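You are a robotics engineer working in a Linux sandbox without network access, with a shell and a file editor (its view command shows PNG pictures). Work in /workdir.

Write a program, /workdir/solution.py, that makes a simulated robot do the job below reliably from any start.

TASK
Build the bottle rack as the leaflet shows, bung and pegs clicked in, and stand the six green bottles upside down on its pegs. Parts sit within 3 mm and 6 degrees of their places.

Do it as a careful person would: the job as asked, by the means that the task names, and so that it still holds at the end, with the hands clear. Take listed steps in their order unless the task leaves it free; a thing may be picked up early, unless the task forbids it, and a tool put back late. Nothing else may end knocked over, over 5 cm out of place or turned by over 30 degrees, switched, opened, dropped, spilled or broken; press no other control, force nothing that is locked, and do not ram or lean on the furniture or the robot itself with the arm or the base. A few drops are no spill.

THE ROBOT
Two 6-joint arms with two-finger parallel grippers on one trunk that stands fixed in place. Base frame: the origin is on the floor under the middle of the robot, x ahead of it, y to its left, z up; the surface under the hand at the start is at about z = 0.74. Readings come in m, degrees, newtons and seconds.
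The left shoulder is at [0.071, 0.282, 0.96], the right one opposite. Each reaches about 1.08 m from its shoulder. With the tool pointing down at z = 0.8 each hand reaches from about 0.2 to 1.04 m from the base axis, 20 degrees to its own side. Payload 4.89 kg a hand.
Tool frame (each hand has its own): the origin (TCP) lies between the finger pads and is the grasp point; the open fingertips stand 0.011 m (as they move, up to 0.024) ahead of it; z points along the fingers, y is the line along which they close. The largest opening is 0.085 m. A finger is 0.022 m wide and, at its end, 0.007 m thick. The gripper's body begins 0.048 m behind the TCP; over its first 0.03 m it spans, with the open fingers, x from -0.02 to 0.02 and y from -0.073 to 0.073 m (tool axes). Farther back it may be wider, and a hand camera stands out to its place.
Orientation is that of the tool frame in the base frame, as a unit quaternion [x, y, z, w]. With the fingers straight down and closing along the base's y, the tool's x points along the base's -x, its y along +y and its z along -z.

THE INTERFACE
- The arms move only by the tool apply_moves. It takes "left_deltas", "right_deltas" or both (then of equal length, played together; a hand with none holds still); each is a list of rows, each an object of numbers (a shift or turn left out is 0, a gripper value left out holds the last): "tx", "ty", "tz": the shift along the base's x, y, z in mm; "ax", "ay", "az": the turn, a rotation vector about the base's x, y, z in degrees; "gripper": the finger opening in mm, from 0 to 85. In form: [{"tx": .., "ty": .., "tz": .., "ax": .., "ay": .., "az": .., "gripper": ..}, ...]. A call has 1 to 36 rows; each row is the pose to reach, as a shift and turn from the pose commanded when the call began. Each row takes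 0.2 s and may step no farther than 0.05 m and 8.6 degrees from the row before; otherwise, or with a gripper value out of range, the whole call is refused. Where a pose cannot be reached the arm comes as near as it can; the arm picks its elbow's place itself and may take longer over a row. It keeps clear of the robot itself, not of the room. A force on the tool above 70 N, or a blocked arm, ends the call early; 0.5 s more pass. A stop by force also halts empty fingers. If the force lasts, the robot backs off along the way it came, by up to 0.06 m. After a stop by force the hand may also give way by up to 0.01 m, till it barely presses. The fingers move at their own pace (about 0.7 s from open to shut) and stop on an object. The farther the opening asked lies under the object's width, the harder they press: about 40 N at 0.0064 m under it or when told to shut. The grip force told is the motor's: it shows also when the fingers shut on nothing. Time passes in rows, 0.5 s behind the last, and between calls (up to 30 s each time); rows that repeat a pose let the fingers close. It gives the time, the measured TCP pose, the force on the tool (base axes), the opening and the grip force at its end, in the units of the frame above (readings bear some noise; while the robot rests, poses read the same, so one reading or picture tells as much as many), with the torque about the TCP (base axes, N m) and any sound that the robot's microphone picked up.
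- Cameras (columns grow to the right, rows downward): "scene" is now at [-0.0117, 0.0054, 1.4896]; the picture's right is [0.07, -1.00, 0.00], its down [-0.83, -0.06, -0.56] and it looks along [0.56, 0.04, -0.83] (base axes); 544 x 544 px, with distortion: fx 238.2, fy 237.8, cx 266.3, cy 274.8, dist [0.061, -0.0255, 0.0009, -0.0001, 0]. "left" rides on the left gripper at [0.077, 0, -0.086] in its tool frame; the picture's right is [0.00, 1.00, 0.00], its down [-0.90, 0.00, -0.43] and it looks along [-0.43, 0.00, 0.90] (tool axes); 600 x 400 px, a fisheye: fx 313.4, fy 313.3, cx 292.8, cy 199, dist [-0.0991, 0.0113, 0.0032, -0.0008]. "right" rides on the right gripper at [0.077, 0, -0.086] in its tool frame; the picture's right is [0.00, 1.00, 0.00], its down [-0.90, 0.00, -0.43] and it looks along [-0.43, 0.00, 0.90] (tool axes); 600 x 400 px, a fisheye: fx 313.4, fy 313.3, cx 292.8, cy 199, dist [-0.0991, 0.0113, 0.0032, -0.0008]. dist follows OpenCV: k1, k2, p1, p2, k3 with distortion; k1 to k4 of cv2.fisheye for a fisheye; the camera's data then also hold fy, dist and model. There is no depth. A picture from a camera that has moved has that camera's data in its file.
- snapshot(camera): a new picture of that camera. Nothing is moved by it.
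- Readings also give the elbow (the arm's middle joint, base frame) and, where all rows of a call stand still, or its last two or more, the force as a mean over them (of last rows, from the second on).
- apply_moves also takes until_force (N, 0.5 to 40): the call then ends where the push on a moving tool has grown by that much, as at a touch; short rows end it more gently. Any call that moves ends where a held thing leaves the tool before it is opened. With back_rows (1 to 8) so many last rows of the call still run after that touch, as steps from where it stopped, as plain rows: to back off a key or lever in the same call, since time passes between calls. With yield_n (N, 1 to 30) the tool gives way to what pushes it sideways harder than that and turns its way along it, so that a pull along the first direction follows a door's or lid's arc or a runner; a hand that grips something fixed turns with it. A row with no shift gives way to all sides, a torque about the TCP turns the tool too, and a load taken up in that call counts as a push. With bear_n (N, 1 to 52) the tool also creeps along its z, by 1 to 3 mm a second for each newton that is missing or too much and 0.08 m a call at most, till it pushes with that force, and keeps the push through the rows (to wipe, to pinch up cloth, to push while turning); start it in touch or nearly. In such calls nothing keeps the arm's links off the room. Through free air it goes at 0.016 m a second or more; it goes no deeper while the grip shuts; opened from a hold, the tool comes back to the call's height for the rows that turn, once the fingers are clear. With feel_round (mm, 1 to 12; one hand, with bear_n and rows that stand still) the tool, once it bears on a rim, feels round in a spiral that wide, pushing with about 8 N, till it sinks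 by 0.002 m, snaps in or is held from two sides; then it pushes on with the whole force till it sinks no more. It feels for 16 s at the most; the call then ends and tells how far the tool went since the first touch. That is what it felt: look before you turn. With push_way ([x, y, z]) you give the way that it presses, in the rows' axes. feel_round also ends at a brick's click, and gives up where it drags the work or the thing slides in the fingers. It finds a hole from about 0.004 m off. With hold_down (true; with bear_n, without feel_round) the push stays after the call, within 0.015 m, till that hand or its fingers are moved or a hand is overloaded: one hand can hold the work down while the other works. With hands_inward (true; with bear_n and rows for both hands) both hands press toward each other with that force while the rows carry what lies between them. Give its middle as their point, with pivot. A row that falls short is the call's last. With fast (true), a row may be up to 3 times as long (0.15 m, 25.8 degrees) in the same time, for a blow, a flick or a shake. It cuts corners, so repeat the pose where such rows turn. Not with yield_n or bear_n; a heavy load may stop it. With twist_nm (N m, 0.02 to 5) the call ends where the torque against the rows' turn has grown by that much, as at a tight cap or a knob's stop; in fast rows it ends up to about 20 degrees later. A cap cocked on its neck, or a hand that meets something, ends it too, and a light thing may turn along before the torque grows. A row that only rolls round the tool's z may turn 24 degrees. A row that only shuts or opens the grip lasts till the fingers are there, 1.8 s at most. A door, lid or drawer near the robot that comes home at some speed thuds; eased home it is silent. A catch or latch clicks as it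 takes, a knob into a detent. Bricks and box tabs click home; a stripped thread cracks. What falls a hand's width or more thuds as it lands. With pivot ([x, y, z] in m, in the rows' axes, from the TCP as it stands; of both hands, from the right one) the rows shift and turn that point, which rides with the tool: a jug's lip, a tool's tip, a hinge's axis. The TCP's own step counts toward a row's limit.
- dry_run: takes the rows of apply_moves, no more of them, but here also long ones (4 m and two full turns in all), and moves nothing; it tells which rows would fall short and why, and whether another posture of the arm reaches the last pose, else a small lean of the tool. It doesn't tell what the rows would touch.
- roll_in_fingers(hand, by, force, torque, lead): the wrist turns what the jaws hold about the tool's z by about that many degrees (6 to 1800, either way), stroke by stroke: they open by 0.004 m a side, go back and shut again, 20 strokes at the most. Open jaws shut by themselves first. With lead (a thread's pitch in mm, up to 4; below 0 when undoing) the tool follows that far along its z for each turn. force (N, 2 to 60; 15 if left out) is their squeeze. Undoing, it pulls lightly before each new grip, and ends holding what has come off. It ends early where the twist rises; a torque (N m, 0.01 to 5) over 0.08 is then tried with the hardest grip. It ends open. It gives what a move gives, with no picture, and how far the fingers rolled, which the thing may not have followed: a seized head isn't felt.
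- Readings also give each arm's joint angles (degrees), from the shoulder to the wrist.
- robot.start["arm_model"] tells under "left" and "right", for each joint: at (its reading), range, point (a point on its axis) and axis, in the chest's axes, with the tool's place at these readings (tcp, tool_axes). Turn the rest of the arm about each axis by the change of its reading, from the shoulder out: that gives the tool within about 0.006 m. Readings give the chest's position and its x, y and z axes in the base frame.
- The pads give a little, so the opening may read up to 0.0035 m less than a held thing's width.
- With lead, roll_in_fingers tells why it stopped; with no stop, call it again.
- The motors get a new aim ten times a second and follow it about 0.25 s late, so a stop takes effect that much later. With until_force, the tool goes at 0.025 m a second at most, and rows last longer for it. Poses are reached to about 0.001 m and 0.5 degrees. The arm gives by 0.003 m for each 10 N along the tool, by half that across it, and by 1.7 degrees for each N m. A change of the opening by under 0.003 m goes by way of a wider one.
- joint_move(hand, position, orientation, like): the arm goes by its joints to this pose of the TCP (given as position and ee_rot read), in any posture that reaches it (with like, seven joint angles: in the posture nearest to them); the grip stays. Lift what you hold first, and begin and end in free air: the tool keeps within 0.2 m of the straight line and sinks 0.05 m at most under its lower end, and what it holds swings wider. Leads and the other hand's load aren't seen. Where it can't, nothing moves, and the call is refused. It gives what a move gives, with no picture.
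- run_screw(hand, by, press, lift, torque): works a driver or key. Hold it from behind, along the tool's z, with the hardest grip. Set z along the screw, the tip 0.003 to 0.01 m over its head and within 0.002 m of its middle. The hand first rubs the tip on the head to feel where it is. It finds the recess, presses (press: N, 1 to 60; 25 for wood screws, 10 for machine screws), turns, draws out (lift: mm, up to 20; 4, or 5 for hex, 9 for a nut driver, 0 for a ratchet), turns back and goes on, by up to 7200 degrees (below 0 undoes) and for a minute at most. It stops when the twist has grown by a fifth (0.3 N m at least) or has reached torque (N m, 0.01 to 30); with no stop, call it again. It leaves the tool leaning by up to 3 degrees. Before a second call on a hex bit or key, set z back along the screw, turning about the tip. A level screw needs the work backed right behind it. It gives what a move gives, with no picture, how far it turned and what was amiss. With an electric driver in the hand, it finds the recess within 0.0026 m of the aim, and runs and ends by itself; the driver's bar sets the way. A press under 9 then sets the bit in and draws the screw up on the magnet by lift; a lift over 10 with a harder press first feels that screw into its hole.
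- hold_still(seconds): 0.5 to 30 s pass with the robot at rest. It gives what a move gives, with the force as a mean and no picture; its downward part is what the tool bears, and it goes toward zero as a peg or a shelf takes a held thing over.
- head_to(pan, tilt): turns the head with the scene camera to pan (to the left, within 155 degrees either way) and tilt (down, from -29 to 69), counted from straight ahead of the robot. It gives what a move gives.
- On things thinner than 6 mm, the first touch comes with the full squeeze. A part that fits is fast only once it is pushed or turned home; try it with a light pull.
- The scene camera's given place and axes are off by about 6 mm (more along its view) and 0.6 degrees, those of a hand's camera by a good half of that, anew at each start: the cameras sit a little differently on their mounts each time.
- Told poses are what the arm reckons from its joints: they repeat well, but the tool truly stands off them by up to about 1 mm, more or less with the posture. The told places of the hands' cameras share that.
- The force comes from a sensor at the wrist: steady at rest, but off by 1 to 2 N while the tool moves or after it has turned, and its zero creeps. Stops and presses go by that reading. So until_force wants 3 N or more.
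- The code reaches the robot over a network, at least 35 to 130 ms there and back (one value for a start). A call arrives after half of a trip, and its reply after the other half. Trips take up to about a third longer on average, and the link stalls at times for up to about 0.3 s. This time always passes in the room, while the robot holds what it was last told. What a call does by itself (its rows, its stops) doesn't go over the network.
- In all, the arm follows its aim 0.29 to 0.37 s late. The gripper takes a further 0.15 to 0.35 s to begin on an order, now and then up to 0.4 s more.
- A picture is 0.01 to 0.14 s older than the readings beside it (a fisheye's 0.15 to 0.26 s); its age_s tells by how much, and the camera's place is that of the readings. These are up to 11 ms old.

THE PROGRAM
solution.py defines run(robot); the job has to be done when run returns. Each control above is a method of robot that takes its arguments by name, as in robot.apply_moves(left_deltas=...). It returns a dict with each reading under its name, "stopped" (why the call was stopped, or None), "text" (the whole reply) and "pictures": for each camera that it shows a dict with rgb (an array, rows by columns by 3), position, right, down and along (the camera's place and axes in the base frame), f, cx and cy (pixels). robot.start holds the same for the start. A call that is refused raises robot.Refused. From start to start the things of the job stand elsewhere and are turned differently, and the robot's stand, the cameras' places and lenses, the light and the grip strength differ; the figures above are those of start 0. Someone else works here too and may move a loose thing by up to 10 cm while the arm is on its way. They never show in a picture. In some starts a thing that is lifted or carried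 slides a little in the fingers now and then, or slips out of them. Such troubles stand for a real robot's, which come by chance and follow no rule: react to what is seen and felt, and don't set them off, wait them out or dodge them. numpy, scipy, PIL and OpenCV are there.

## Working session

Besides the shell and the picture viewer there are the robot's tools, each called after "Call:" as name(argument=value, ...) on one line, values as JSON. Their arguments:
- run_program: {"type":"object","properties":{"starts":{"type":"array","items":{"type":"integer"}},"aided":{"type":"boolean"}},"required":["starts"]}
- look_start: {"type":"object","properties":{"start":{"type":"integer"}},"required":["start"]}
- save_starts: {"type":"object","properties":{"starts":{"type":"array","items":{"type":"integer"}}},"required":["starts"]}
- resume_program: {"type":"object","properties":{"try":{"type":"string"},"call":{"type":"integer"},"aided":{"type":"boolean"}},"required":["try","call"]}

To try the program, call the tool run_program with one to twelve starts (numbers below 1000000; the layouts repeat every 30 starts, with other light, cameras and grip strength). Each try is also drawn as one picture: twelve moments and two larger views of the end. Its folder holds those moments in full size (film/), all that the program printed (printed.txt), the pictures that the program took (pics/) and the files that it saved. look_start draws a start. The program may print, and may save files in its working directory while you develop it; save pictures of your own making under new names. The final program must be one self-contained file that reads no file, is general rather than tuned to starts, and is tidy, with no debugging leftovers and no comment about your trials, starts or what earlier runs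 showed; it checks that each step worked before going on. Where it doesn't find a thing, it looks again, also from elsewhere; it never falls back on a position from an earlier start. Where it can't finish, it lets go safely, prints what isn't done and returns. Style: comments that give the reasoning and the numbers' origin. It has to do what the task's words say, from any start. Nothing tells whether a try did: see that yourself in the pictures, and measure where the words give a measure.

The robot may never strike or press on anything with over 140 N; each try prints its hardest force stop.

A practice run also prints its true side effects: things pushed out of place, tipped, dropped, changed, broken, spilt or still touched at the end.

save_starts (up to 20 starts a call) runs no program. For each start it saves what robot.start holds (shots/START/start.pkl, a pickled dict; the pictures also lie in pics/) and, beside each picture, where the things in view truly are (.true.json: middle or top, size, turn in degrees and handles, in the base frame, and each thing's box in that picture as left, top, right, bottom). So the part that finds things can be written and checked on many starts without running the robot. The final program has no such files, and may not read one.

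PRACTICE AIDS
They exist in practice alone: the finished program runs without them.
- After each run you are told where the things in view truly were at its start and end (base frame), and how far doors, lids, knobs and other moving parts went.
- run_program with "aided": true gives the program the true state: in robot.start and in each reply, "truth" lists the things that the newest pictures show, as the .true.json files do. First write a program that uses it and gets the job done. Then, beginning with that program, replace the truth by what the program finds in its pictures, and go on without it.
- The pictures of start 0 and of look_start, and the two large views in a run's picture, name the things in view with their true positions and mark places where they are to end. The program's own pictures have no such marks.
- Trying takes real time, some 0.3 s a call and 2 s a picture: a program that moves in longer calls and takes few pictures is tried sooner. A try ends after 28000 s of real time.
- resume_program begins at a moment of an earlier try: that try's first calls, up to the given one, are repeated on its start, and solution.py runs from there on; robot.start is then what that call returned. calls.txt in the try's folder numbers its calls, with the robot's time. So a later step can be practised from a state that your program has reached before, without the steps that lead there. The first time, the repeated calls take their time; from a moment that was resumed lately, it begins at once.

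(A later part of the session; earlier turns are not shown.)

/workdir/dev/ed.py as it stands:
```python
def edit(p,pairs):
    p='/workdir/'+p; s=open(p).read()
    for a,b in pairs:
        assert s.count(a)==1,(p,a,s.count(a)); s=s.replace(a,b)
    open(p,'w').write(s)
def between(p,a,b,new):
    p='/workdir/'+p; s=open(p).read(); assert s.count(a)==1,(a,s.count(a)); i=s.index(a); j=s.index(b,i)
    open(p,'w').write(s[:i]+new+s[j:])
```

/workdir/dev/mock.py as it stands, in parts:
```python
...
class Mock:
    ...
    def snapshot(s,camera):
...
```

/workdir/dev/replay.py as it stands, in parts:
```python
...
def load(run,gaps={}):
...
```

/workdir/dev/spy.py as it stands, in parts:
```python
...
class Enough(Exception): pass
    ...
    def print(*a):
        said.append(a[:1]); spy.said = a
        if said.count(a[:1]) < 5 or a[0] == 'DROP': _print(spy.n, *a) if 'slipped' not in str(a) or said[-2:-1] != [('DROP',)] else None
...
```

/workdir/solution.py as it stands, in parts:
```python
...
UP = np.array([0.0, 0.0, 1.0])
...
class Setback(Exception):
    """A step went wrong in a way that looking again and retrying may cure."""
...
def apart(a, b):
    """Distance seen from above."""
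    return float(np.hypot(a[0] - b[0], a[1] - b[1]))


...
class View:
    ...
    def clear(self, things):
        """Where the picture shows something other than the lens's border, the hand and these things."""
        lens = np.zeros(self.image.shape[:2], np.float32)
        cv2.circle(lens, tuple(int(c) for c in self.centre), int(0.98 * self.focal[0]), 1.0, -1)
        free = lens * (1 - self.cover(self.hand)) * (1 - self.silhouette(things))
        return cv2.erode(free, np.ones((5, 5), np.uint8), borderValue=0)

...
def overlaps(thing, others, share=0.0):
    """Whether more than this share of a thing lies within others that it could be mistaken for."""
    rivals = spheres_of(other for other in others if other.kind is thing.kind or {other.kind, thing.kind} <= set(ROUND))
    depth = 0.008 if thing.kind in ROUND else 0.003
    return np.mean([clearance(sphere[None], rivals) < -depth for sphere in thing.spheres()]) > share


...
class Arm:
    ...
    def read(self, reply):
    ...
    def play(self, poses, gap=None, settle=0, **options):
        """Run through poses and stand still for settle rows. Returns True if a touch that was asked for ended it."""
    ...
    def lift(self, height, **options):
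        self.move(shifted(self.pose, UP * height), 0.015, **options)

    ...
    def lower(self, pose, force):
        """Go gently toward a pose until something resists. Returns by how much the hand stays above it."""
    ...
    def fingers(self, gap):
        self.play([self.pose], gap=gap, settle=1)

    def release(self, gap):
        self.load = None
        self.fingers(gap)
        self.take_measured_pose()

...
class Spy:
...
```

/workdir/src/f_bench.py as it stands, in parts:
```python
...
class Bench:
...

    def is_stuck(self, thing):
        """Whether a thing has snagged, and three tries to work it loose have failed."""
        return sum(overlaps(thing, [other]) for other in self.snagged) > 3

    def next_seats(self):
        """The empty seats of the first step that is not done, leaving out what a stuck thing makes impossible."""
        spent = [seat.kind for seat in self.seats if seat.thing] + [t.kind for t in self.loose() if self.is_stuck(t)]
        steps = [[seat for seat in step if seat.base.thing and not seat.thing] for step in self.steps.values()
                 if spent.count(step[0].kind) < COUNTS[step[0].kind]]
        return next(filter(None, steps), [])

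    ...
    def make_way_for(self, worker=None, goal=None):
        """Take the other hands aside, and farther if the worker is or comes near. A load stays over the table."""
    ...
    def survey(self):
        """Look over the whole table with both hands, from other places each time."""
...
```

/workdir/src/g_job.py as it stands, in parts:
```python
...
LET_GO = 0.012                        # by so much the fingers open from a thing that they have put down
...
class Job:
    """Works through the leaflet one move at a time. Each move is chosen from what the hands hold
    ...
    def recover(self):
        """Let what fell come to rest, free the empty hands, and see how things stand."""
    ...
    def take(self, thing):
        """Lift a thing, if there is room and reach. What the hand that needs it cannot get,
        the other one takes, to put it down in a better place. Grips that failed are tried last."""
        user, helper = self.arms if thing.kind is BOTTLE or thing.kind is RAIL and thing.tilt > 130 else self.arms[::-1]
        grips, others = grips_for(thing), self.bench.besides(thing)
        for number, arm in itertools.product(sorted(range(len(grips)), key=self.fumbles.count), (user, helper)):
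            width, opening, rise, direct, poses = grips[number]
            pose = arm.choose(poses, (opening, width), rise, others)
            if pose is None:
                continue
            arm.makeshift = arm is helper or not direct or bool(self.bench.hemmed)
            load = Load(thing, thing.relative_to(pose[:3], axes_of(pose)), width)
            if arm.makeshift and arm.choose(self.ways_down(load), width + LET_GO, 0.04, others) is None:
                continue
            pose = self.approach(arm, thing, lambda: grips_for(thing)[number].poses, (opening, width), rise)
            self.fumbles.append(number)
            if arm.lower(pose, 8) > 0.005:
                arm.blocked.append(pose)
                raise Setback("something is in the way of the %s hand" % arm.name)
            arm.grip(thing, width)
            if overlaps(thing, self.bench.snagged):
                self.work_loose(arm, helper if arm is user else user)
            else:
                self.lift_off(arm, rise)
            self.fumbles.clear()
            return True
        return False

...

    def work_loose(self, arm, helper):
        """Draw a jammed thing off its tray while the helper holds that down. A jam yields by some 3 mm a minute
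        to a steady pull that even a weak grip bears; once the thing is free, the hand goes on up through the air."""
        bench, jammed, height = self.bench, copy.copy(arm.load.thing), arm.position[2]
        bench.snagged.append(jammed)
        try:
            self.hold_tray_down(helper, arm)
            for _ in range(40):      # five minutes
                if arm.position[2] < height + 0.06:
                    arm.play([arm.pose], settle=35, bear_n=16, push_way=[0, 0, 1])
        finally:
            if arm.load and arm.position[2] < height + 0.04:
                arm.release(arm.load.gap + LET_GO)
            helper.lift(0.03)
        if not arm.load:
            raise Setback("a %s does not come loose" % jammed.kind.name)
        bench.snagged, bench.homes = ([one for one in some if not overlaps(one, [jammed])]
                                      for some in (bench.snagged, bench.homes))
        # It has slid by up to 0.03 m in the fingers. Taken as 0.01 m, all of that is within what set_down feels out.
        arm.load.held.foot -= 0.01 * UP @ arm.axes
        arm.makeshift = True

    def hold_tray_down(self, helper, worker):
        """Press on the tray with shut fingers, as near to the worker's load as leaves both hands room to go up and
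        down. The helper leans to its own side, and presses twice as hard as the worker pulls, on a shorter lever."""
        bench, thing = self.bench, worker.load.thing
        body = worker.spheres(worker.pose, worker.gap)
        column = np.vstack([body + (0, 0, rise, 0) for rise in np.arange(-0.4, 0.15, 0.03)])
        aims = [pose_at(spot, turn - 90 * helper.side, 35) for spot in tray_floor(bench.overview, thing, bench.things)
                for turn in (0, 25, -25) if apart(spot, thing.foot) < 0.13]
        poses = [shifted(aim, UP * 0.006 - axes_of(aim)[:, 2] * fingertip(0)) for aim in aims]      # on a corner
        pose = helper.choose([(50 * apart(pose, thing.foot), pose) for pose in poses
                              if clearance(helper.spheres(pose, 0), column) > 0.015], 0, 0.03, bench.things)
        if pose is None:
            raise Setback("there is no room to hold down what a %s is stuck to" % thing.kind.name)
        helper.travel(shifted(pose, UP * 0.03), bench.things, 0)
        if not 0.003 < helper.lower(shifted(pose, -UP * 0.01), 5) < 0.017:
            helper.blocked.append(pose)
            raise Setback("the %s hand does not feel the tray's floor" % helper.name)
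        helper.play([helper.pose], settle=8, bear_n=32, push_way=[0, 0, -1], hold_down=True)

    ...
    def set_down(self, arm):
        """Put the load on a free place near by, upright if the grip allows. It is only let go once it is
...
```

```bash
cd /workdir && cat > /tmp/l.py <<'E'
import pickle,sys,numpy as np
f=open('/workdir/runs/%s/log.pkl'%sys.argv[1],'rb'); a,b=int(sys.argv[2]),int(sys.argv[3])
while 1:
    try: e=pickle.load(f)
    except EOFError: break
    if not a<=e['n']<=b: continue
    r=e['reply']
    if e['call']=='snapshot':
        print(e['n'],'snap',e['kw'],[(t['name'][-4:],t['centre'],t['tilt']) for t in r.get('truth',[]) if t['centre'][0]<0.62 and -0.36<t['centre'][1]<-0.05]); continue
    print(e['n'],'/'.join(e['stack'][1:-1][-2:]),'t%.0f'%r['time_s'],r['right_position'],'g%.1f'%(r['right_finger_gap']*1e3),r.get('right_mean force') or r['right_wrist_force'],r['right_ft_torque'],'L',r['left_position'],r['left_wrist_force'],r.get('heard') or '',(r['stopped'] or '')[:60])
E
python /tmp/l.py 057_start94 15 58; echo; python /tmp/l.py 057_start154 36 53
```

```text
15 approach/travel t53 [0.369, -0.2551, 0.8653] g40.0 [0.38, 2.17, -0.88] [-0.24, 0.02, -0.07] L [0.4196, 0.4998, 1.1099] [0.1, 0.0, -0.1]  
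16 snap {'camera': 'right'} [('rail', [0.535, -0.098, 0.755], 0), ('bung', [0.396, -0.202, 0.756], 0), (' peg', [0.37, -0.254, 0.785], 3), (' peg', [0.451, -0.175, 0.784], 0)]
17 lower/move t57 [0.3721, -0.2556, 0.7998] g40.0 [0.1, -0.4, -0.3] [0.04, 0.0, 0.0] L [0.4196, 0.4997, 1.1099] [0.2, -0.1, -0.2]  
18 grip/fingers t59 [0.3721, -0.2553, 0.8] g14.9 [0.27, 0.07, -0.27] [0.32, -0.26, 0.06] L [0.4196, 0.4997, 1.1099] [0.0, -0.2, -0.1]  
19 lift/move t60 [0.3724, -0.2557, 0.8184] g14.9 [-0.54, -0.31, -3.82] [-0.01, 0.16, 0.03] L [0.4196, 0.4997, 1.1099] [0.3, 0.0, -0.1]  
20 lift/move t62 [0.3722, -0.2552, 0.8003] g14.9 [-0.2, -0.2, -1.5] [0.3, -0.45, 0.04] L [0.4197, 0.4997, 1.1099] [0.1, -0.2, 0.1]  
21 release/fingers t63 [0.3725, -0.2557, 0.8002] g27.6 [-0.17, -0.12, -0.34] [0.01, -0.02, 0.0] L [0.4196, 0.4997, 1.1099] [0.3, -0.4, 0.3]  
22  t67 [0.3724, -0.2557, 0.8002] g27.6 [-0.15, -0.01, -0.27] [0.01, 0.01, -0.03] L [0.4196, 0.4997, 1.1099] [0.0, -0.4, -0.1]  
23 release/fingers t69 [0.3724, -0.2557, 0.8002] g42.4 [0.4, -0.2, 0.2] [0.02, 0.07, 0.0] L [0.4196, 0.4997, 1.1099] [0.1, 0.0, -0.1]  
24 look_round/travel t71 [0.3019, -0.2135, 0.9791] g85.2 [-1.84, -0.97, -0.12] [0.22, -0.11, 0.01] L [0.4196, 0.4998, 1.1099] [0.2, 0.1, -0.2]  
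25 snap {'camera': 'right'} [('rail', [0.535, -0.099, 0.755], 0), ('bung', [0.396, -0.203, 0.756], 0), (' peg', [0.369, -0.254, 0.785], 3), (' peg', [0.451, -0.176, 0.784], 0)]
26 look_round/travel t74 [0.3005, -0.2913, 0.9784] g85.2 [-1.19, -2.51, 1.6] [0.28, -0.22, -0.04] L [0.4196, 0.4997, 1.1099] [0.1, 0.2, 0.0]  
27 snap {'camera': 'right'} [('rail', [0.535, -0.099, 0.755], 0), ('bung', [0.396, -0.203, 0.756], 0), (' peg', [0.369, -0.254, 0.785], 3), (' peg', [0.451, -0.176, 0.784], 0)]
28 look_round/travel t77 [0.3658, -0.3328, 0.9794] g85.2 [-1.13, -4.34, 4.0] [0.52, -0.19, -0.09] L [0.4196, 0.4997, 1.1099] [0.1, 0.0, 0.1]  
29 snap {'camera': 'right'} [('rail', [0.535, -0.099, 0.755], 0), ('bung', [0.396, -0.203, 0.756], 0), (' peg', [0.369, -0.254, 0.785], 3), (' peg', [0.451, -0.176, 0.784], 0)]
30 approach/travel t83 [0.3708, -0.2543, 0.8656] g40.4 [-0.38, -0.32, -0.21] [0.04, -0.05, 0.04] L [0.4195, 0.4998, 1.1099] [0.5, -0.3, 0.0]  
31 snap {'camera': 'right'} [('rail', [0.535, -0.099, 0.755], 0), ('bung', [0.396, -0.203, 0.756], 0), (' peg', [0.369, -0.254, 0.785], 3), (' peg', [0.451, -0.176, 0.784], 0)]
32 lower/move t87 [0.3723, -0.2558, 0.8001] g40.4 [0.0, 0.0, 0.3] [0.0, 0.02, 0.0] L [0.4196, 0.4997, 1.1099] [-0.1, -0.3, -0.1]  
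33 grip/fingers t88 [0.3723, -0.2556, 0.8002] g14.9 [-0.07, 0.53, 0.56] [0.11, -0.06, 0.03] L [0.4196, 0.4997, 1.1099] [0.4, -0.4, -0.3]  
34 hold_tray_down/travel t95 [0.3723, -0.2558, 0.8002] g14.9 [-0.75, 0.21, 0.09] [0.01, -0.23, 0.03] L [0.4585, -0.2741, 0.8001] [-7.4, 1.2, 6.1]  
35 lower/move t97 [0.3722, -0.2558, 0.8001] g14.9 [-0.3, -0.2, 0.1] [-0.01, -0.09, 0.01] L [0.4577, -0.2739, 0.7703] [0.0, -0.3, 0.8]  stopped in row 9 (left hand): the force on the tool changed 
36 lower/move t98 [0.3722, -0.2558, 0.8001] g14.9 [-0.8, -0.5, 0.1] [0.04, -0.1, 0.03] L [0.4576, -0.2738, 0.7702] [0.5, -0.6, 0.9]  stopped in row 3 (left hand): the force on the tool changed 
37 work_loose/hold_tray_down t101 [0.3721, -0.2557, 0.8001] g14.9 [0.64, -0.97, -0.01] [-0.04, -0.17, -0.01] L [0.4576, -0.2738, 0.7701] [-7.0, 5.4, 31.7]  
38 work_loose t109 [0.3723, -0.2562, 0.8009] g14.9 [3.65, -1.73, -15.56] [-0.21, -0.34, -0.04] L [0.458, -0.2744, 0.77] [-6.8, 2.9, 33.4]  
39 work_loose t117 [0.3725, -0.2564, 0.8017] g14.9 [3.22, -2.0, -15.95] [-0.24, -0.34, -0.05] L [0.4581, -0.2743, 0.77] [-6.7, 2.4, 33.2]  
40 work_loose t125 [0.3719, -0.2564, 0.8023] g14.9 [3.31, -2.21, -15.76] [-0.2, -0.38, -0.02] L [0.4582, -0.2743, 0.77] [-6.4, 2.3, 33.2]  
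41 work_loose t133 [0.3729, -0.2567, 0.8028] g14.9 [-0.17, -1.43, -16.31] [0.01, -0.19, 0.0] L [0.4589, -0.2745, 0.77] [-4.3, 0.8, 32.6]  
42 work_loose t141 [0.3727, -0.2564, 0.8031] g14.9 [-1.15, -1.83, -15.78] [-0.01, -0.26, 0.0] L [0.459, -0.2745, 0.77] [-4.1, 0.4, 32.4]  
43 work_loose t149 [0.3725, -0.2564, 0.8036] g14.9 [-2.25, -1.44, -15.89] [0.04, -0.33, 0.0] L [0.4591, -0.2746, 0.77] [-3.6, 0.2, 32.4]  
44 work_loose t157 [0.3722, -0.2561, 0.809] g14.9 [-1.44, -1.2, -14.98] [-0.03, -0.4, -0.03] L [0.4594, -0.2742, 0.7701] [-4.4, 0.7, 33.4]  
45 work_loose t165 [0.3717, -0.2561, 0.8211] g14.9 [-2.54, -1.11, -13.55] [-0.98, -2.36, 0.19] L [0.46, -0.2741, 0.77] [-7.9, 10.6, 42.0]  
46 work_loose t171 [0.373, -0.2554, 0.8576] g0.0 [-5.22, 0.14, -7.33] [0.03, -0.11, 0.04] L [0.4615, -0.2747, 0.77] [3.4, -1.5, 30.3]  stopped in row 27 (right hand): the held thing left the tool
47 lift/move t172 [0.3733, -0.2555, 0.8576] g0.0 [-0.5, -0.2, 0.1] [0.02, -0.06, 0.02] L [0.4578, -0.2734, 0.7845] [0.1, -0.6, -0.6]  
48  t176 [0.3733, -0.2555, 0.8576] g0.0 [-0.26, -0.04, -0.23] [-0.03, -0.04, 0.0] L [0.4578, -0.2735, 0.7846] [0.4, -0.4, -0.3]  
49 release/fingers t178 [0.3733, -0.2555, 0.8576] g0.0 [-0.8, 0.1, -0.1] [-0.01, -0.11, 0.02] L [0.4579, -0.2734, 0.7846] [0.4, -0.9, -0.3]  
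50 release/fingers t179 [0.3733, -0.2555, 0.8576] g14.9 [-0.3, 0.2, -0.1] [-0.04, -0.04, -0.01] L [0.4579, -0.2734, 0.7846] [0.3, -0.8, -0.5]  
51 make_way_for/travel t185 [0.3734, -0.2556, 0.8575] g14.9 [0.01, -0.12, -0.23] [0.02, -0.04, 0.02] L [0.42, 0.5001, 1.1097] [7.8, -1.5, -6.1]  
52 look_round/travel t187 [0.3068, -0.2143, 0.979] g85.2 [-1.2, -0.18, -0.16] [0.08, -0.03, 0.02] L [0.4199, 0.5, 1.1097] [8.1, -1.5, -6.1]  
53 snap {'camera': 'right'} [('rail', [0.535, -0.096, 0.755], 0), ('bung', [0.36, -0.193, 0.756], 0), (' peg', [0.337, -0.248, 0.787], 5), (' peg', [0.442, -0.171, 0.784], 0)]
54 look_round/travel t190 [0.3048, -0.2913, 0.9791] g85.2 [-0.15, -2.64, 1.94] [0.36, -0.01, -0.04] L [0.42, 0.5, 1.1097] [7.8, -1.7, -6.1]  
55 snap {'camera': 'right'} [('rail', [0.535, -0.096, 0.755], 0), ('bung', [0.36, -0.193, 0.756], 0), (' peg', [0.337, -0.248, 0.787], 5), (' peg', [0.442, -0.171, 0.784], 0)]
56 look_round/travel t194 [0.3697, -0.3334, 0.9792] g85.2 [-0.74, -4.12, 3.74] [0.53, -0.15, -0.09] L [0.4199, 0.5001, 1.1097] [7.6, -1.5, -5.9]  
57 snap {'camera': 'right'} [('rail', [0.535, -0.096, 0.755], 0), ('bung', [0.36, -0.193, 0.756], 0), (' peg', [0.337, -0.248, 0.787], 5), (' peg', [0.442, -0.171, 0.784], 0)]
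58 approach/travel t200 [0.3406, -0.2489, 0.8656] g40.4 [0.32, 0.04, -0.18] [0.03, 0.05, -0.01] L [0.4199, 0.5001, 1.1097] [7.4, -2.0, -5.8]  

36 lower/move t100 [0.3734, -0.2557, 0.8002] g14.8 [-0.3, 0.1, 0.9] [0.01, -0.06, 0.0] L [0.4599, -0.2735, 0.7698] [0.0, 0.7, 0.6]  stopped in row 3 (left hand): the force on the tool changed 
37 work_loose/hold_tray_down t103 [0.3734, -0.2556, 0.8002] g14.8 [0.26, -0.64, 0.7] [-0.06, -0.21, 0.01] L [0.4601, -0.2733, 0.7696] [-7.2, 6.9, 32.7]  
38 work_loose t111 [0.3736, -0.2562, 0.8006] g14.8 [3.29, -2.34, -15.89] [-0.12, -0.35, -0.02] L [0.4604, -0.274, 0.7697] [-6.8, 4.8, 33.0]  
39 work_loose t118 [0.3733, -0.2562, 0.8014] g14.8 [2.79, -2.12, -15.97] [-0.15, -0.53, -0.01] L [0.4604, -0.2741, 0.7697] [-6.8, 5.0, 32.9]  
40 work_loose t126 [0.3732, -0.2562, 0.8019] g14.8 [2.63, -2.23, -15.79] [-0.18, -0.46, -0.02] L [0.4605, -0.2743, 0.7697] [-5.6, 3.5, 32.2]  
41 work_loose t134 [0.3733, -0.2562, 0.8024] g14.8 [1.18, -2.39, -16.21] [-0.14, -0.35, 0.01] L [0.4608, -0.2744, 0.7697] [-5.1, 3.4, 32.2]  
42 work_loose t142 [0.373, -0.2562, 0.803] g14.8 [-1.35, -2.81, -15.99] [-0.11, -0.39, 0.01] L [0.4608, -0.2744, 0.7697] [-5.1, 3.3, 31.9]  
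43 work_loose t150 [0.3733, -0.2563, 0.8035] g14.8 [-2.1, -2.6, -15.93] [-0.14, -0.33, -0.03] L [0.4615, -0.2746, 0.7696] [-3.3, 1.9, 31.3]  
44 work_loose t158 [0.373, -0.256, 0.807] g14.8 [-2.8, -0.75, -15.21] [-0.03, -0.48, -0.01] L [0.4616, -0.2747, 0.7697] [-1.7, 3.0, 31.1]  
45 work_loose t166 [0.3731, -0.2562, 0.8158] g14.8 [-3.7, 0.04, -14.33] [0.02, -0.08, -0.17] L [0.4624, -0.2747, 0.7698] [-0.4, -1.3, 29.1]  
46 work_loose t174 [0.3728, -0.256, 0.8175] g14.8 [-5.54, 0.25, -15.69] [0.08, -0.31, -0.05] L [0.4623, -0.2748, 0.7697] [-0.7, 0.4, 30.6]  
47 work_loose t182 [0.3723, -0.256, 0.8279] g14.8 [-5.45, 0.43, -14.04] [0.04, -0.07, -0.07] L [0.4623, -0.2748, 0.7697] [-0.5, 0.5, 32.4]  
48 work_loose t190 [0.3728, -0.256, 0.9108] g8.0 [-2.35, 1.37, -4.23] [-0.21, -0.05, -0.09] L [0.462, -0.276, 0.7697] [-0.2, -3.2, 32.0]  
49 lift/move t191 [0.3732, -0.2562, 0.9106] g8.0 [-0.1, 0.8, -0.3] [-0.1, -0.04, -0.05] L [0.4597, -0.2732, 0.7827] [0.4, 0.2, -0.4]  
50 make_way_for/travel t198 [0.3732, -0.2557, 0.9103] g8.0 [-0.58, 1.16, -0.52] [-0.08, -0.06, -0.04] L [0.4199, 0.5001, 1.0932] [-3.5, -2.7, -3.2]  
51 approach/travel t201 [0.3706, 0.0, 0.8501] g8.0 [-1.19, 0.82, -2.31] [0.13, -0.41, -0.07] L [0.4198, 0.4998, 1.0935] [-3.4, -2.5, -3.7]  
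52 snap {'camera': 'right'} [('rail', [0.542, -0.095, 0.755], 0), ('bung', [0.393, -0.207, 0.756], 0), (' peg', [0.457, -0.174, 0.784], 0)]
53 lower/move t203 [0.3715, 0.0004, 0.8392] g8.0 [0.5, 0.3, -0.3] [0.0, 0.06, -0.02] L [0.4198, 0.4998, 1.0935] [-3.4, -2.7, -3.2]  stopped in row 4 (right hand): the force on the tool changed
```

View /workdir/runs/057_start94/film.png

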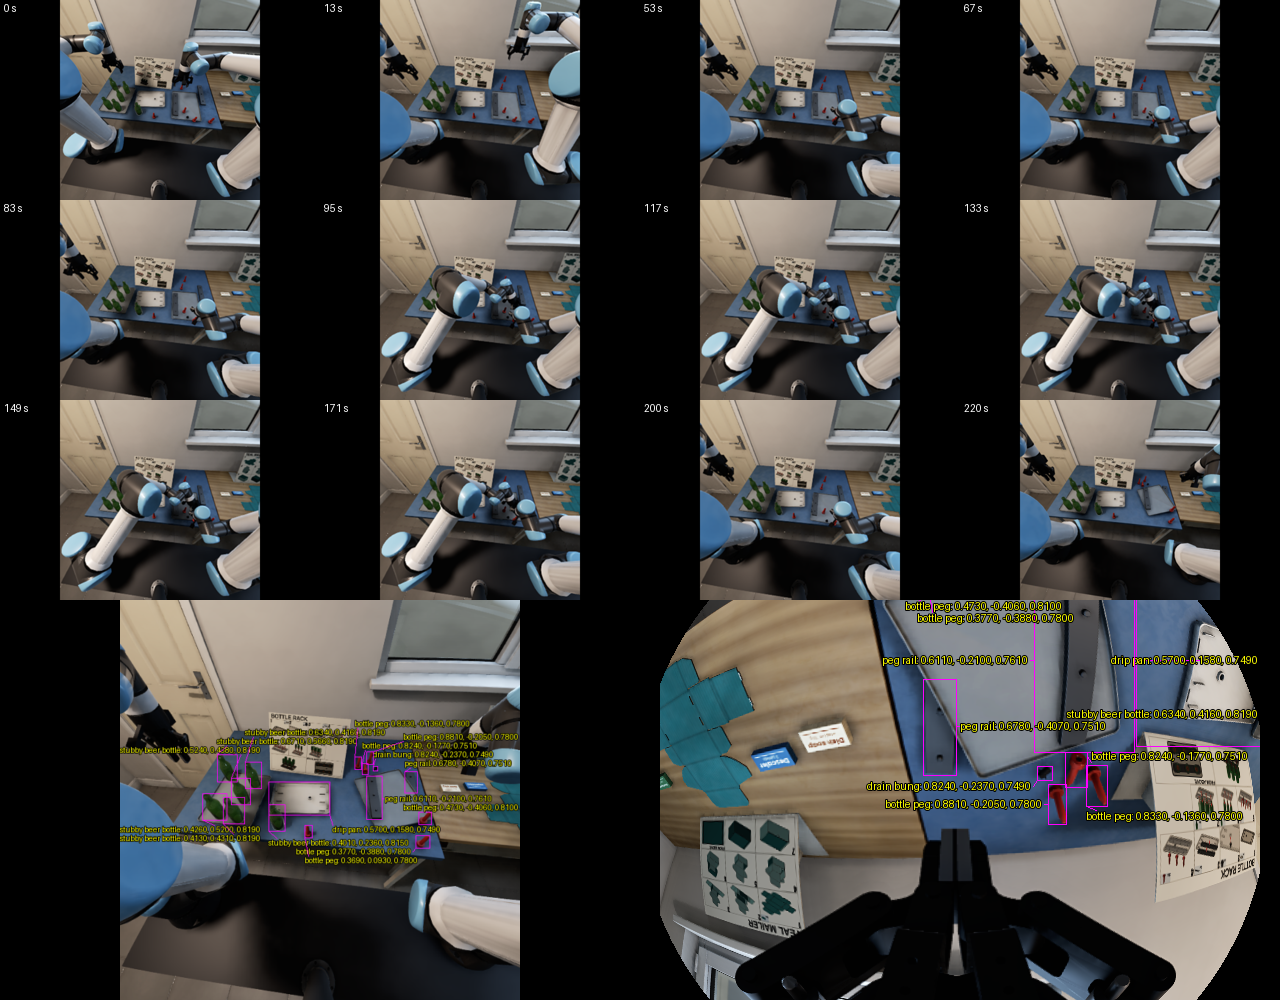

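```bash
cd /workdir && python /tmp/l.py 057_start94 59 66 | cut -c1-170; for s in 4 34 64 154 184; do python /tmp/l.py 057_start$s 18 19 | cut -c1-110; done; for s in 4 154 184; do python /tmp/l.py 057_start$s 50 60 | cut -c1-110; done
```

```text
59 snap {'camera': 'right'} [('rail', [0.535, -0.096, 0.755], 0), ('bung', [0.36, -0.193, 0.756], 0), (' peg', [0.337, -0.248, 0.787], 5), (' peg', [0.442, -0.171, 0.784]
60 lower/move t204 [0.3411, -0.2521, 0.7992] g40.4 [-0.1, 0.0, -0.4] [-0.01, -0.02, -0.01] L [0.4199, 0.5001, 1.1098] [7.5, -1.7, -6.4]  
61 grip/fingers t206 [0.3412, -0.252, 0.7997] g14.9 [-0.2, 0.18, 0.44] [0.04, -0.29, -0.04] L [0.4199, 0.5001, 1.1097] [7.5, -1.6, -6.3]  
62 lift/move t208 [0.3411, -0.2521, 0.8201] g14.9 [-0.81, 0.25, -2.14] [-0.19, -0.42, 0.03] L [0.42, 0.5, 1.1097] [7.7, -1.4, -6.2]  
63 lift/move t210 [0.3399, -0.2528, 0.8643] g14.4 [-6.3, -0.2, -1.6] [-0.67, 0.61, -0.06] L [0.4202, 0.5001, 1.1097] [8.0, -1.8, -5.7]  
64 approach/travel t212 [0.3688, -0.2554, 0.8398] g15.1 [0.77, 0.16, -2.18] [0.12, -0.28, 0.01] L [0.42, 0.5001, 1.1098] [7.5, -1.9, -5.6]  
65 snap {'camera': 'right'} [('rail', [0.569, -0.124, 0.769], 6), ('bung', [0.454, -0.305, 0.776], 103), (' peg', [0.367, -0.254, 0.82], 2), (' peg', [0.552, -0.195, 0.79
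66  t216 [0.3689, -0.2555, 0.8393] g15.1 [-0.07, -0.07, -2.04] [0.18, -0.52, 0.02] L [0.4202, 0.5001, 1.1095] [7.3, -1.7, -5.9]  
18 grip/fingers t58 [0.3736, -0.2569, 0.8001] g15.0 [-0.16, -0.11, -0.09] [0.17, -0.24, 0.02] L [0.4201, 0.500
19 lift/move t60 [0.3737, -0.2572, 0.8193] g15.0 [0.01, -0.06, -4.63] [-0.24, 0.53, -0.04] L [0.4202, 0.5002, 
18 grip/fingers t58 [0.3721, -0.2559, 0.8004] g14.8 [0.15, 0.54, 0.29] [0.2, -0.2, 0.06] L [0.4199, 0.5001, 1.
19 lift/move t60 [0.3722, -0.2567, 0.8191] g14.8 [-0.07, 0.18, -4.58] [-0.2, 0.35, -0.04] L [0.42, 0.5001, 1.1
18 grip/fingers t60 [0.3745, -0.2566, 0.8003] g14.8 [0.02, -0.06, -0.13] [0.14, -0.15, 0.13] L [0.4203, 0.4998
19 lift/move t62 [0.3741, -0.2569, 0.8201] g14.8 [-0.08, 0.39, -5.06] [-0.41, 0.4, -0.08] L [0.4204, 0.4997, 1
18 grip/fingers t62 [0.3735, -0.2552, 0.8007] g14.8 [-0.03, 0.78, 0.23] [0.2, -0.18, 0.03] L [0.4201, 0.5, 1.1
19 lift/move t63 [0.3738, -0.2557, 0.8197] g14.8 [0.17, 0.18, -4.5] [-0.15, 0.25, -0.06] L [0.4202, 0.4999, 1.
18 grip/fingers t60 [0.3738, -0.2559, 0.8002] g14.7 [-0.44, 0.59, 0.49] [0.16, -0.18, 0.04] L [0.4195, 0.4997,
19 lift/move t61 [0.374, -0.2572, 0.8193] g14.7 [-0.02, 0.75, -3.91] [-0.21, 0.44, -0.03] L [0.4196, 0.4996, 1
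50 make_way_for/travel t196 [0.3726, -0.2565, 0.9034] g15.0 [-0.22, -0.12, -0.24] [-0.02, -0.04, 0.01] L [0.42
51 approach/travel t199 [0.3705, -0.0009, 0.8505] g15.0 [0.18, 0.76, 3.18] [-0.16, 0.26, -0.02] L [0.4201, 0.5
52 snap {'camera': 'right'} [('rail', [0.54, -0.093, 0.755], 0), ('bung', [0.393, -0.208, 0.756], 0), (' peg',
53 lower/move t202 [0.3704, -0.0008, 0.8159] g15.0 [0.1, -0.3, 0.9] [0.07, -0.03, 0.01] L [0.4202, 0.5002, 1.0
54 lower/move t203 [0.3704, -0.0008, 0.8158] g15.0 [0.2, 0.1, 1.1] [0.03, -0.01, 0.0] L [0.4202, 0.5001, 1.093
55 release/fingers t204 [0.3703, -0.0009, 0.8158] g27.5 [-0.1, -0.5, 0.2] [0.07, -0.01, 0.02] L [0.4202, 0.500
56 lift/move t206 [0.3701, -0.001, 0.8758] g27.5 [0.1, 0.1, -0.5] [0.01, -0.01, -0.02] L [0.4201, 0.5001, 1.09
57 travel t207 [0.3703, -0.0009, 0.8759] g27.5 [-0.21, 0.28, 0.08] [-0.04, -0.05, -0.04] L [0.4202, 0.4999, 1.
58 travel t211 [0.4199, -0.5004, 1.11] g27.5 [-1.77, -1.0, -0.93] [0.16, -0.19, -0.02] L [0.4202, 0.4999, 1.11
50 make_way_for/travel t198 [0.3732, -0.2557, 0.9103] g8.0 [-0.58, 1.16, -0.52] [-0.08, -0.06, -0.04] L [0.419
51 approach/travel t201 [0.3706, 0.0, 0.8501] g8.0 [-1.19, 0.82, -2.31] [0.13, -0.41, -0.07] L [0.4198, 0.4998
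52 snap {'camera': 'right'} [('rail', [0.542, -0.095, 0.755], 0), ('bung', [0.393, -0.207, 0.756], 0), (' peg'
53 lower/move t203 [0.3715, 0.0004, 0.8392] g8.0 [0.5, 0.3, -0.3] [0.0, 0.06, -0.02] L [0.4198, 0.4998, 1.0935
54 lower/move t204 [0.3715, 0.0004, 0.8391] g8.0 [-0.3, -0.1, 0.7] [0.0, -0.03, -0.01] L [0.4198, 0.4998, 1.09
55 release/fingers t206 [0.3714, 0.0004, 0.8391] g27.0 [0.0, -0.1, -0.4] [0.01, -0.03, 0.0] L [0.4198, 0.4998,
56 lift/move t207 [0.3712, 0.0001, 0.8992] g27.0 [-0.4, -0.1, -0.3] [0.01, -0.07, -0.03] L [0.4198, 0.4998, 1.
57 travel t208 [0.3712, 0.0, 0.8989] g27.0 [-0.08, 0.28, -0.76] [0.0, -0.12, -0.03] L [0.4195, 0.4997, 1.1102]
58 travel t212 [0.4197, -0.5002, 1.1098] g27.0 [-0.33, -0.55, 2.75] [-0.03, 0.09, 0.05] L [0.4197, 0.4996, 1.1
50 lift/move t196 [0.3717, -0.2558, 0.9091] g14.7 [-0.7, 0.4, -1.0] [-0.06, -0.15, -0.03] L [0.459, -0.274, 0.
51 make_way_for/travel t203 [0.3718, -0.2558, 0.9091] g14.7 [-0.11, -0.41, -0.91] [-0.04, -0.07, -0.06] L [0.4
52 approach/travel t206 [0.3692, -0.0011, 0.8504] g14.7 [-0.26, -0.5, -0.78] [0.2, -0.07, -0.06] L [0.4204, 0.
53 snap {'camera': 'right'} [('rail', [0.542, -0.094, 0.755], 0), ('bung', [0.392, -0.207, 0.756], 0), (' peg'
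54 lower/move t209 [0.3704, -0.0006, 0.82] g14.7 [-0.2, 0.3, 1.8] [0.02, -0.1, -0.03] L [0.4205, 0.4997, 1.093
55 lower/move t210 [0.3702, -0.0007, 0.82] g14.7 [0.3, 0.5, 0.4] [-0.02, -0.06, -0.01] L [0.4205, 0.4996, 1.09
56 release/fingers t211 [0.3702, -0.0007, 0.8199] g26.7 [-0.8, -0.1, -0.2] [0.0, -0.13, -0.01] L [0.4205, 0.49
57 lift/move t213 [0.3698, -0.0007, 0.8795] g26.7 [0.9, -0.3, -1.3] [0.07, 0.0, 0.04] L [0.4204, 0.4996, 1.093
58 travel t214 [0.3698, -0.0007, 0.8798] g26.7 [0.31, 0.11, -0.79] [0.05, -0.04, -0.01] L [0.4202, 0.4994, 1.1
59 travel t218 [0.4192, -0.5001, 1.11] g26.7 [-1.09, 0.01, 0.55] [-0.09, -0.09, 0.11] L [0.4202, 0.4993, 1.110
```

```bash
cd /workdir && cat > /tmp/w.py <<'E'
import pickle,glob,numpy as np,collections
R=collections.defaultdict(list)
for p in sorted(glob.glob('/workdir/runs/0[3-5]*/log.pkl')):
    f=open(p,'rb'); E=[]
    while 1:
        try: e=pickle.load(f)
        except Exception: break
        e['reply'].pop('pictures',None); E.append(e)
    for a,b,c in zip(E,E[1:],E[2:]):
        if 'grip' in a['stack'] and 'lift_off' in b['stack']:
            h='left' if 'left_deltas' in b['kw'] else 'right'
            if h not in b['loads'] or h+'_mean force' not in b['reply']: continue
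            k=b['belief'][b['loads'][h]]; jam=np.hypot(k[1][0]-.36,k[1][1]+.254)<.04 and int(p.split('start')[1].split('/')[0])%30==4
            g=lambda e:-(e['reply'].get(h+'_mean force') or e['reply'][h+'_wrist_force'])[2]
            R[k[0]+('JAM' if jam else '')].append((g(a),g(b),g(b)-max(g(a),0),np.linalg.norm(b['reply'][h+'_ft_torque'][:2])))
np.set_printoptions(precision=2,suppress=True,linewidth=150)
for k,v in R.items():
    v=np.array(v); print(k,len(v)); print(np.percentile(v,[0,5,50,95,100],axis=0).T)
print(np.array(R['pegJAM']).T)
E
python /tmp/w.py
```

```text
bung 36
[[-1.69 -1.06 -0.15  0.24  0.34]
 [-0.85 -0.28  0.37  0.85  1.29]
 [-0.85 -0.28  0.35  0.73  1.11]
 [ 0.01  0.02  0.05  0.11  0.13]]
rail 45
[[-10.9   -9.18  -0.38   0.11   0.22]
 [  0.24   0.61   1.13   1.81   2.04]
 [  0.24   0.61   1.13   1.71   2.04]
 [  0.01   0.01   0.04   0.11   0.19]]
peg 1
[[0.03 0.03 0.03 0.03 0.03]
 [0.73 0.73 0.73 0.73 0.73]
 [0.7  0.7  0.7  0.7  0.7 ]
 [0.1  0.1  0.1  0.1  0.1 ]]
pegJAM 7
[[-0.49 -0.47 -0.23  0.23  0.27]
 [ 2.14  2.64  4.5   4.93  5.06]
 [ 2.14  2.56  4.5   4.82  4.93]
 [ 0.16  0.2   0.46  0.58  0.58]]
[[-0.23 -0.49 -0.29  0.09  0.13  0.27 -0.44]
 [ 4.5   3.91  4.58  4.63  5.06  3.82  2.14]
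 [ 4.5   3.91  4.58  4.54  4.93  3.55  2.14]
 [ 0.29  0.49  0.4   0.58  0.57  0.16  0.46]]
```

```bash
cd /workdir && python - <<'E'
exec(open('dev/ed.py').read())
between('src/g_job.py','    def work_loose(self, arm, helper):','    def hold_tray_down(self, helper, worker):','''    def work_loose(self, arm, helper):
        """Draw a jammed thing off its tray while the helper holds that down. A jam yields by some 3 mm a minute
        to a steady pull that even a weak grip bears; once it is free, the same pull lifts it by 0.03 m a call."""
        bench, jammed, start, rise = self.bench, copy.copy(arm.load.thing), arm.pose, 0.0
        bench.snagged.append(jammed)
        try:
            self.hold_tray_down(helper, arm)
            for _ in range(110):      # five minutes
                arm.play([arm.pose], settle=9, bear_n=16, push_way=[0, 0, 1])
                before, rise = rise, arm.position[2] - start[2]
                if rise > 0.06:
                    break
                if 0.015 < rise < before + 0.007:      # it is only sliding out of the fingers
                    arm.fingers(arm.load.gap + LET_GO)
                    rise = arm.lower(start, 8)
                    arm.fingers(0)
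            else:
                raise Setback("a %s does not come loose" % jammed.kind.name)
        finally:
            if arm.load and rise <= 0.06:
                arm.release(arm.load.gap + LET_GO)
            helper.lift(0.03)
        bench.forget_place_of(jammed)
        # It has slid by up to 0.03 m in the fingers. Taken as 0.01 m, all of that is within what set_down feels out.
        arm.load.held.foot -= 0.01 * UP @ arm.axes
        arm.makeshift = True

''')
edit('src/g_job.py',[('''            if overlaps(thing, self.bench.snagged):
''','''            if len(self.bench.snags_of(thing)) >= 2:      # one may have been a misreading
''')])
between('src/f_bench.py','    def is_stuck(self, thing):','    def next_seats(self):','''    def snags_of(self, thing):
        """The snags where a thing stands, allowing for its tray having crept since."""
        return [snag for snag in self.snagged if snag.kind is thing.kind and apart(snag.foot, thing.foot) < 0.06]

    def is_stuck(self, thing):
        """Whether a thing has snagged twice, and three tries to work it loose have failed."""
        return len(self.snags_of(thing)) >= 5

    def forget_place_of(self, jammed):
        """Nothing is to be put down where a thing has been worked loose, or to be taken for jammed there."""
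        self.homes = [home for home in self.homes if not self.snags_of(home)]
        self.snagged = [snag for snag in self.snagged if snag not in self.snags_of(jammed)]

''')
E
sh dev/build.sh spy; cat > dev/jam.py <<'E'

def run(robot):
    spy = Spy(robot); spy.job = job = Job(spy)
    trace = []
    def hook(s, k, kw):
        r = getattr(s.r, k)(**kw)
        if kw.get('push_way') == [0, 0, 1]: trace.append('%.0f' % (r['right_position'][2] * 1e3 - 800))
        if kw.get('hold_down'): print('held', r['left_position'], 'grip', r['right_grip_force'])
        return r
    spy.hook = hook
    job.bench.survey()
    for _ in range(7):
        try:
            if not job.right.load:
                job.take(min(job.bench.things, key=lambda t: apart(t.foot, (0.37, -0.254))))
                t = [t for t in robot.snapshot(camera='right')['truth'] if t['name'] == 'bottle peg' and t['centre'][2] > 0.8]
                print(' '.join(trace), 'slid', [round((job.right.position[2] - t['foot_top_z'][0]) * 1e3 - 56) for t in t])
            job.set_down(job.right); break
        except Setback as e:
            print(' '.join(trace), e); trace.clear()
            with contextlib.suppress(Setback): job.recover()
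    job.bench.make_way_for()
E
cat dev/jam.py >> solution.py; awk 'length>120' src/*.py
```

```text
built
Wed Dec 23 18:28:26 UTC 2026
```

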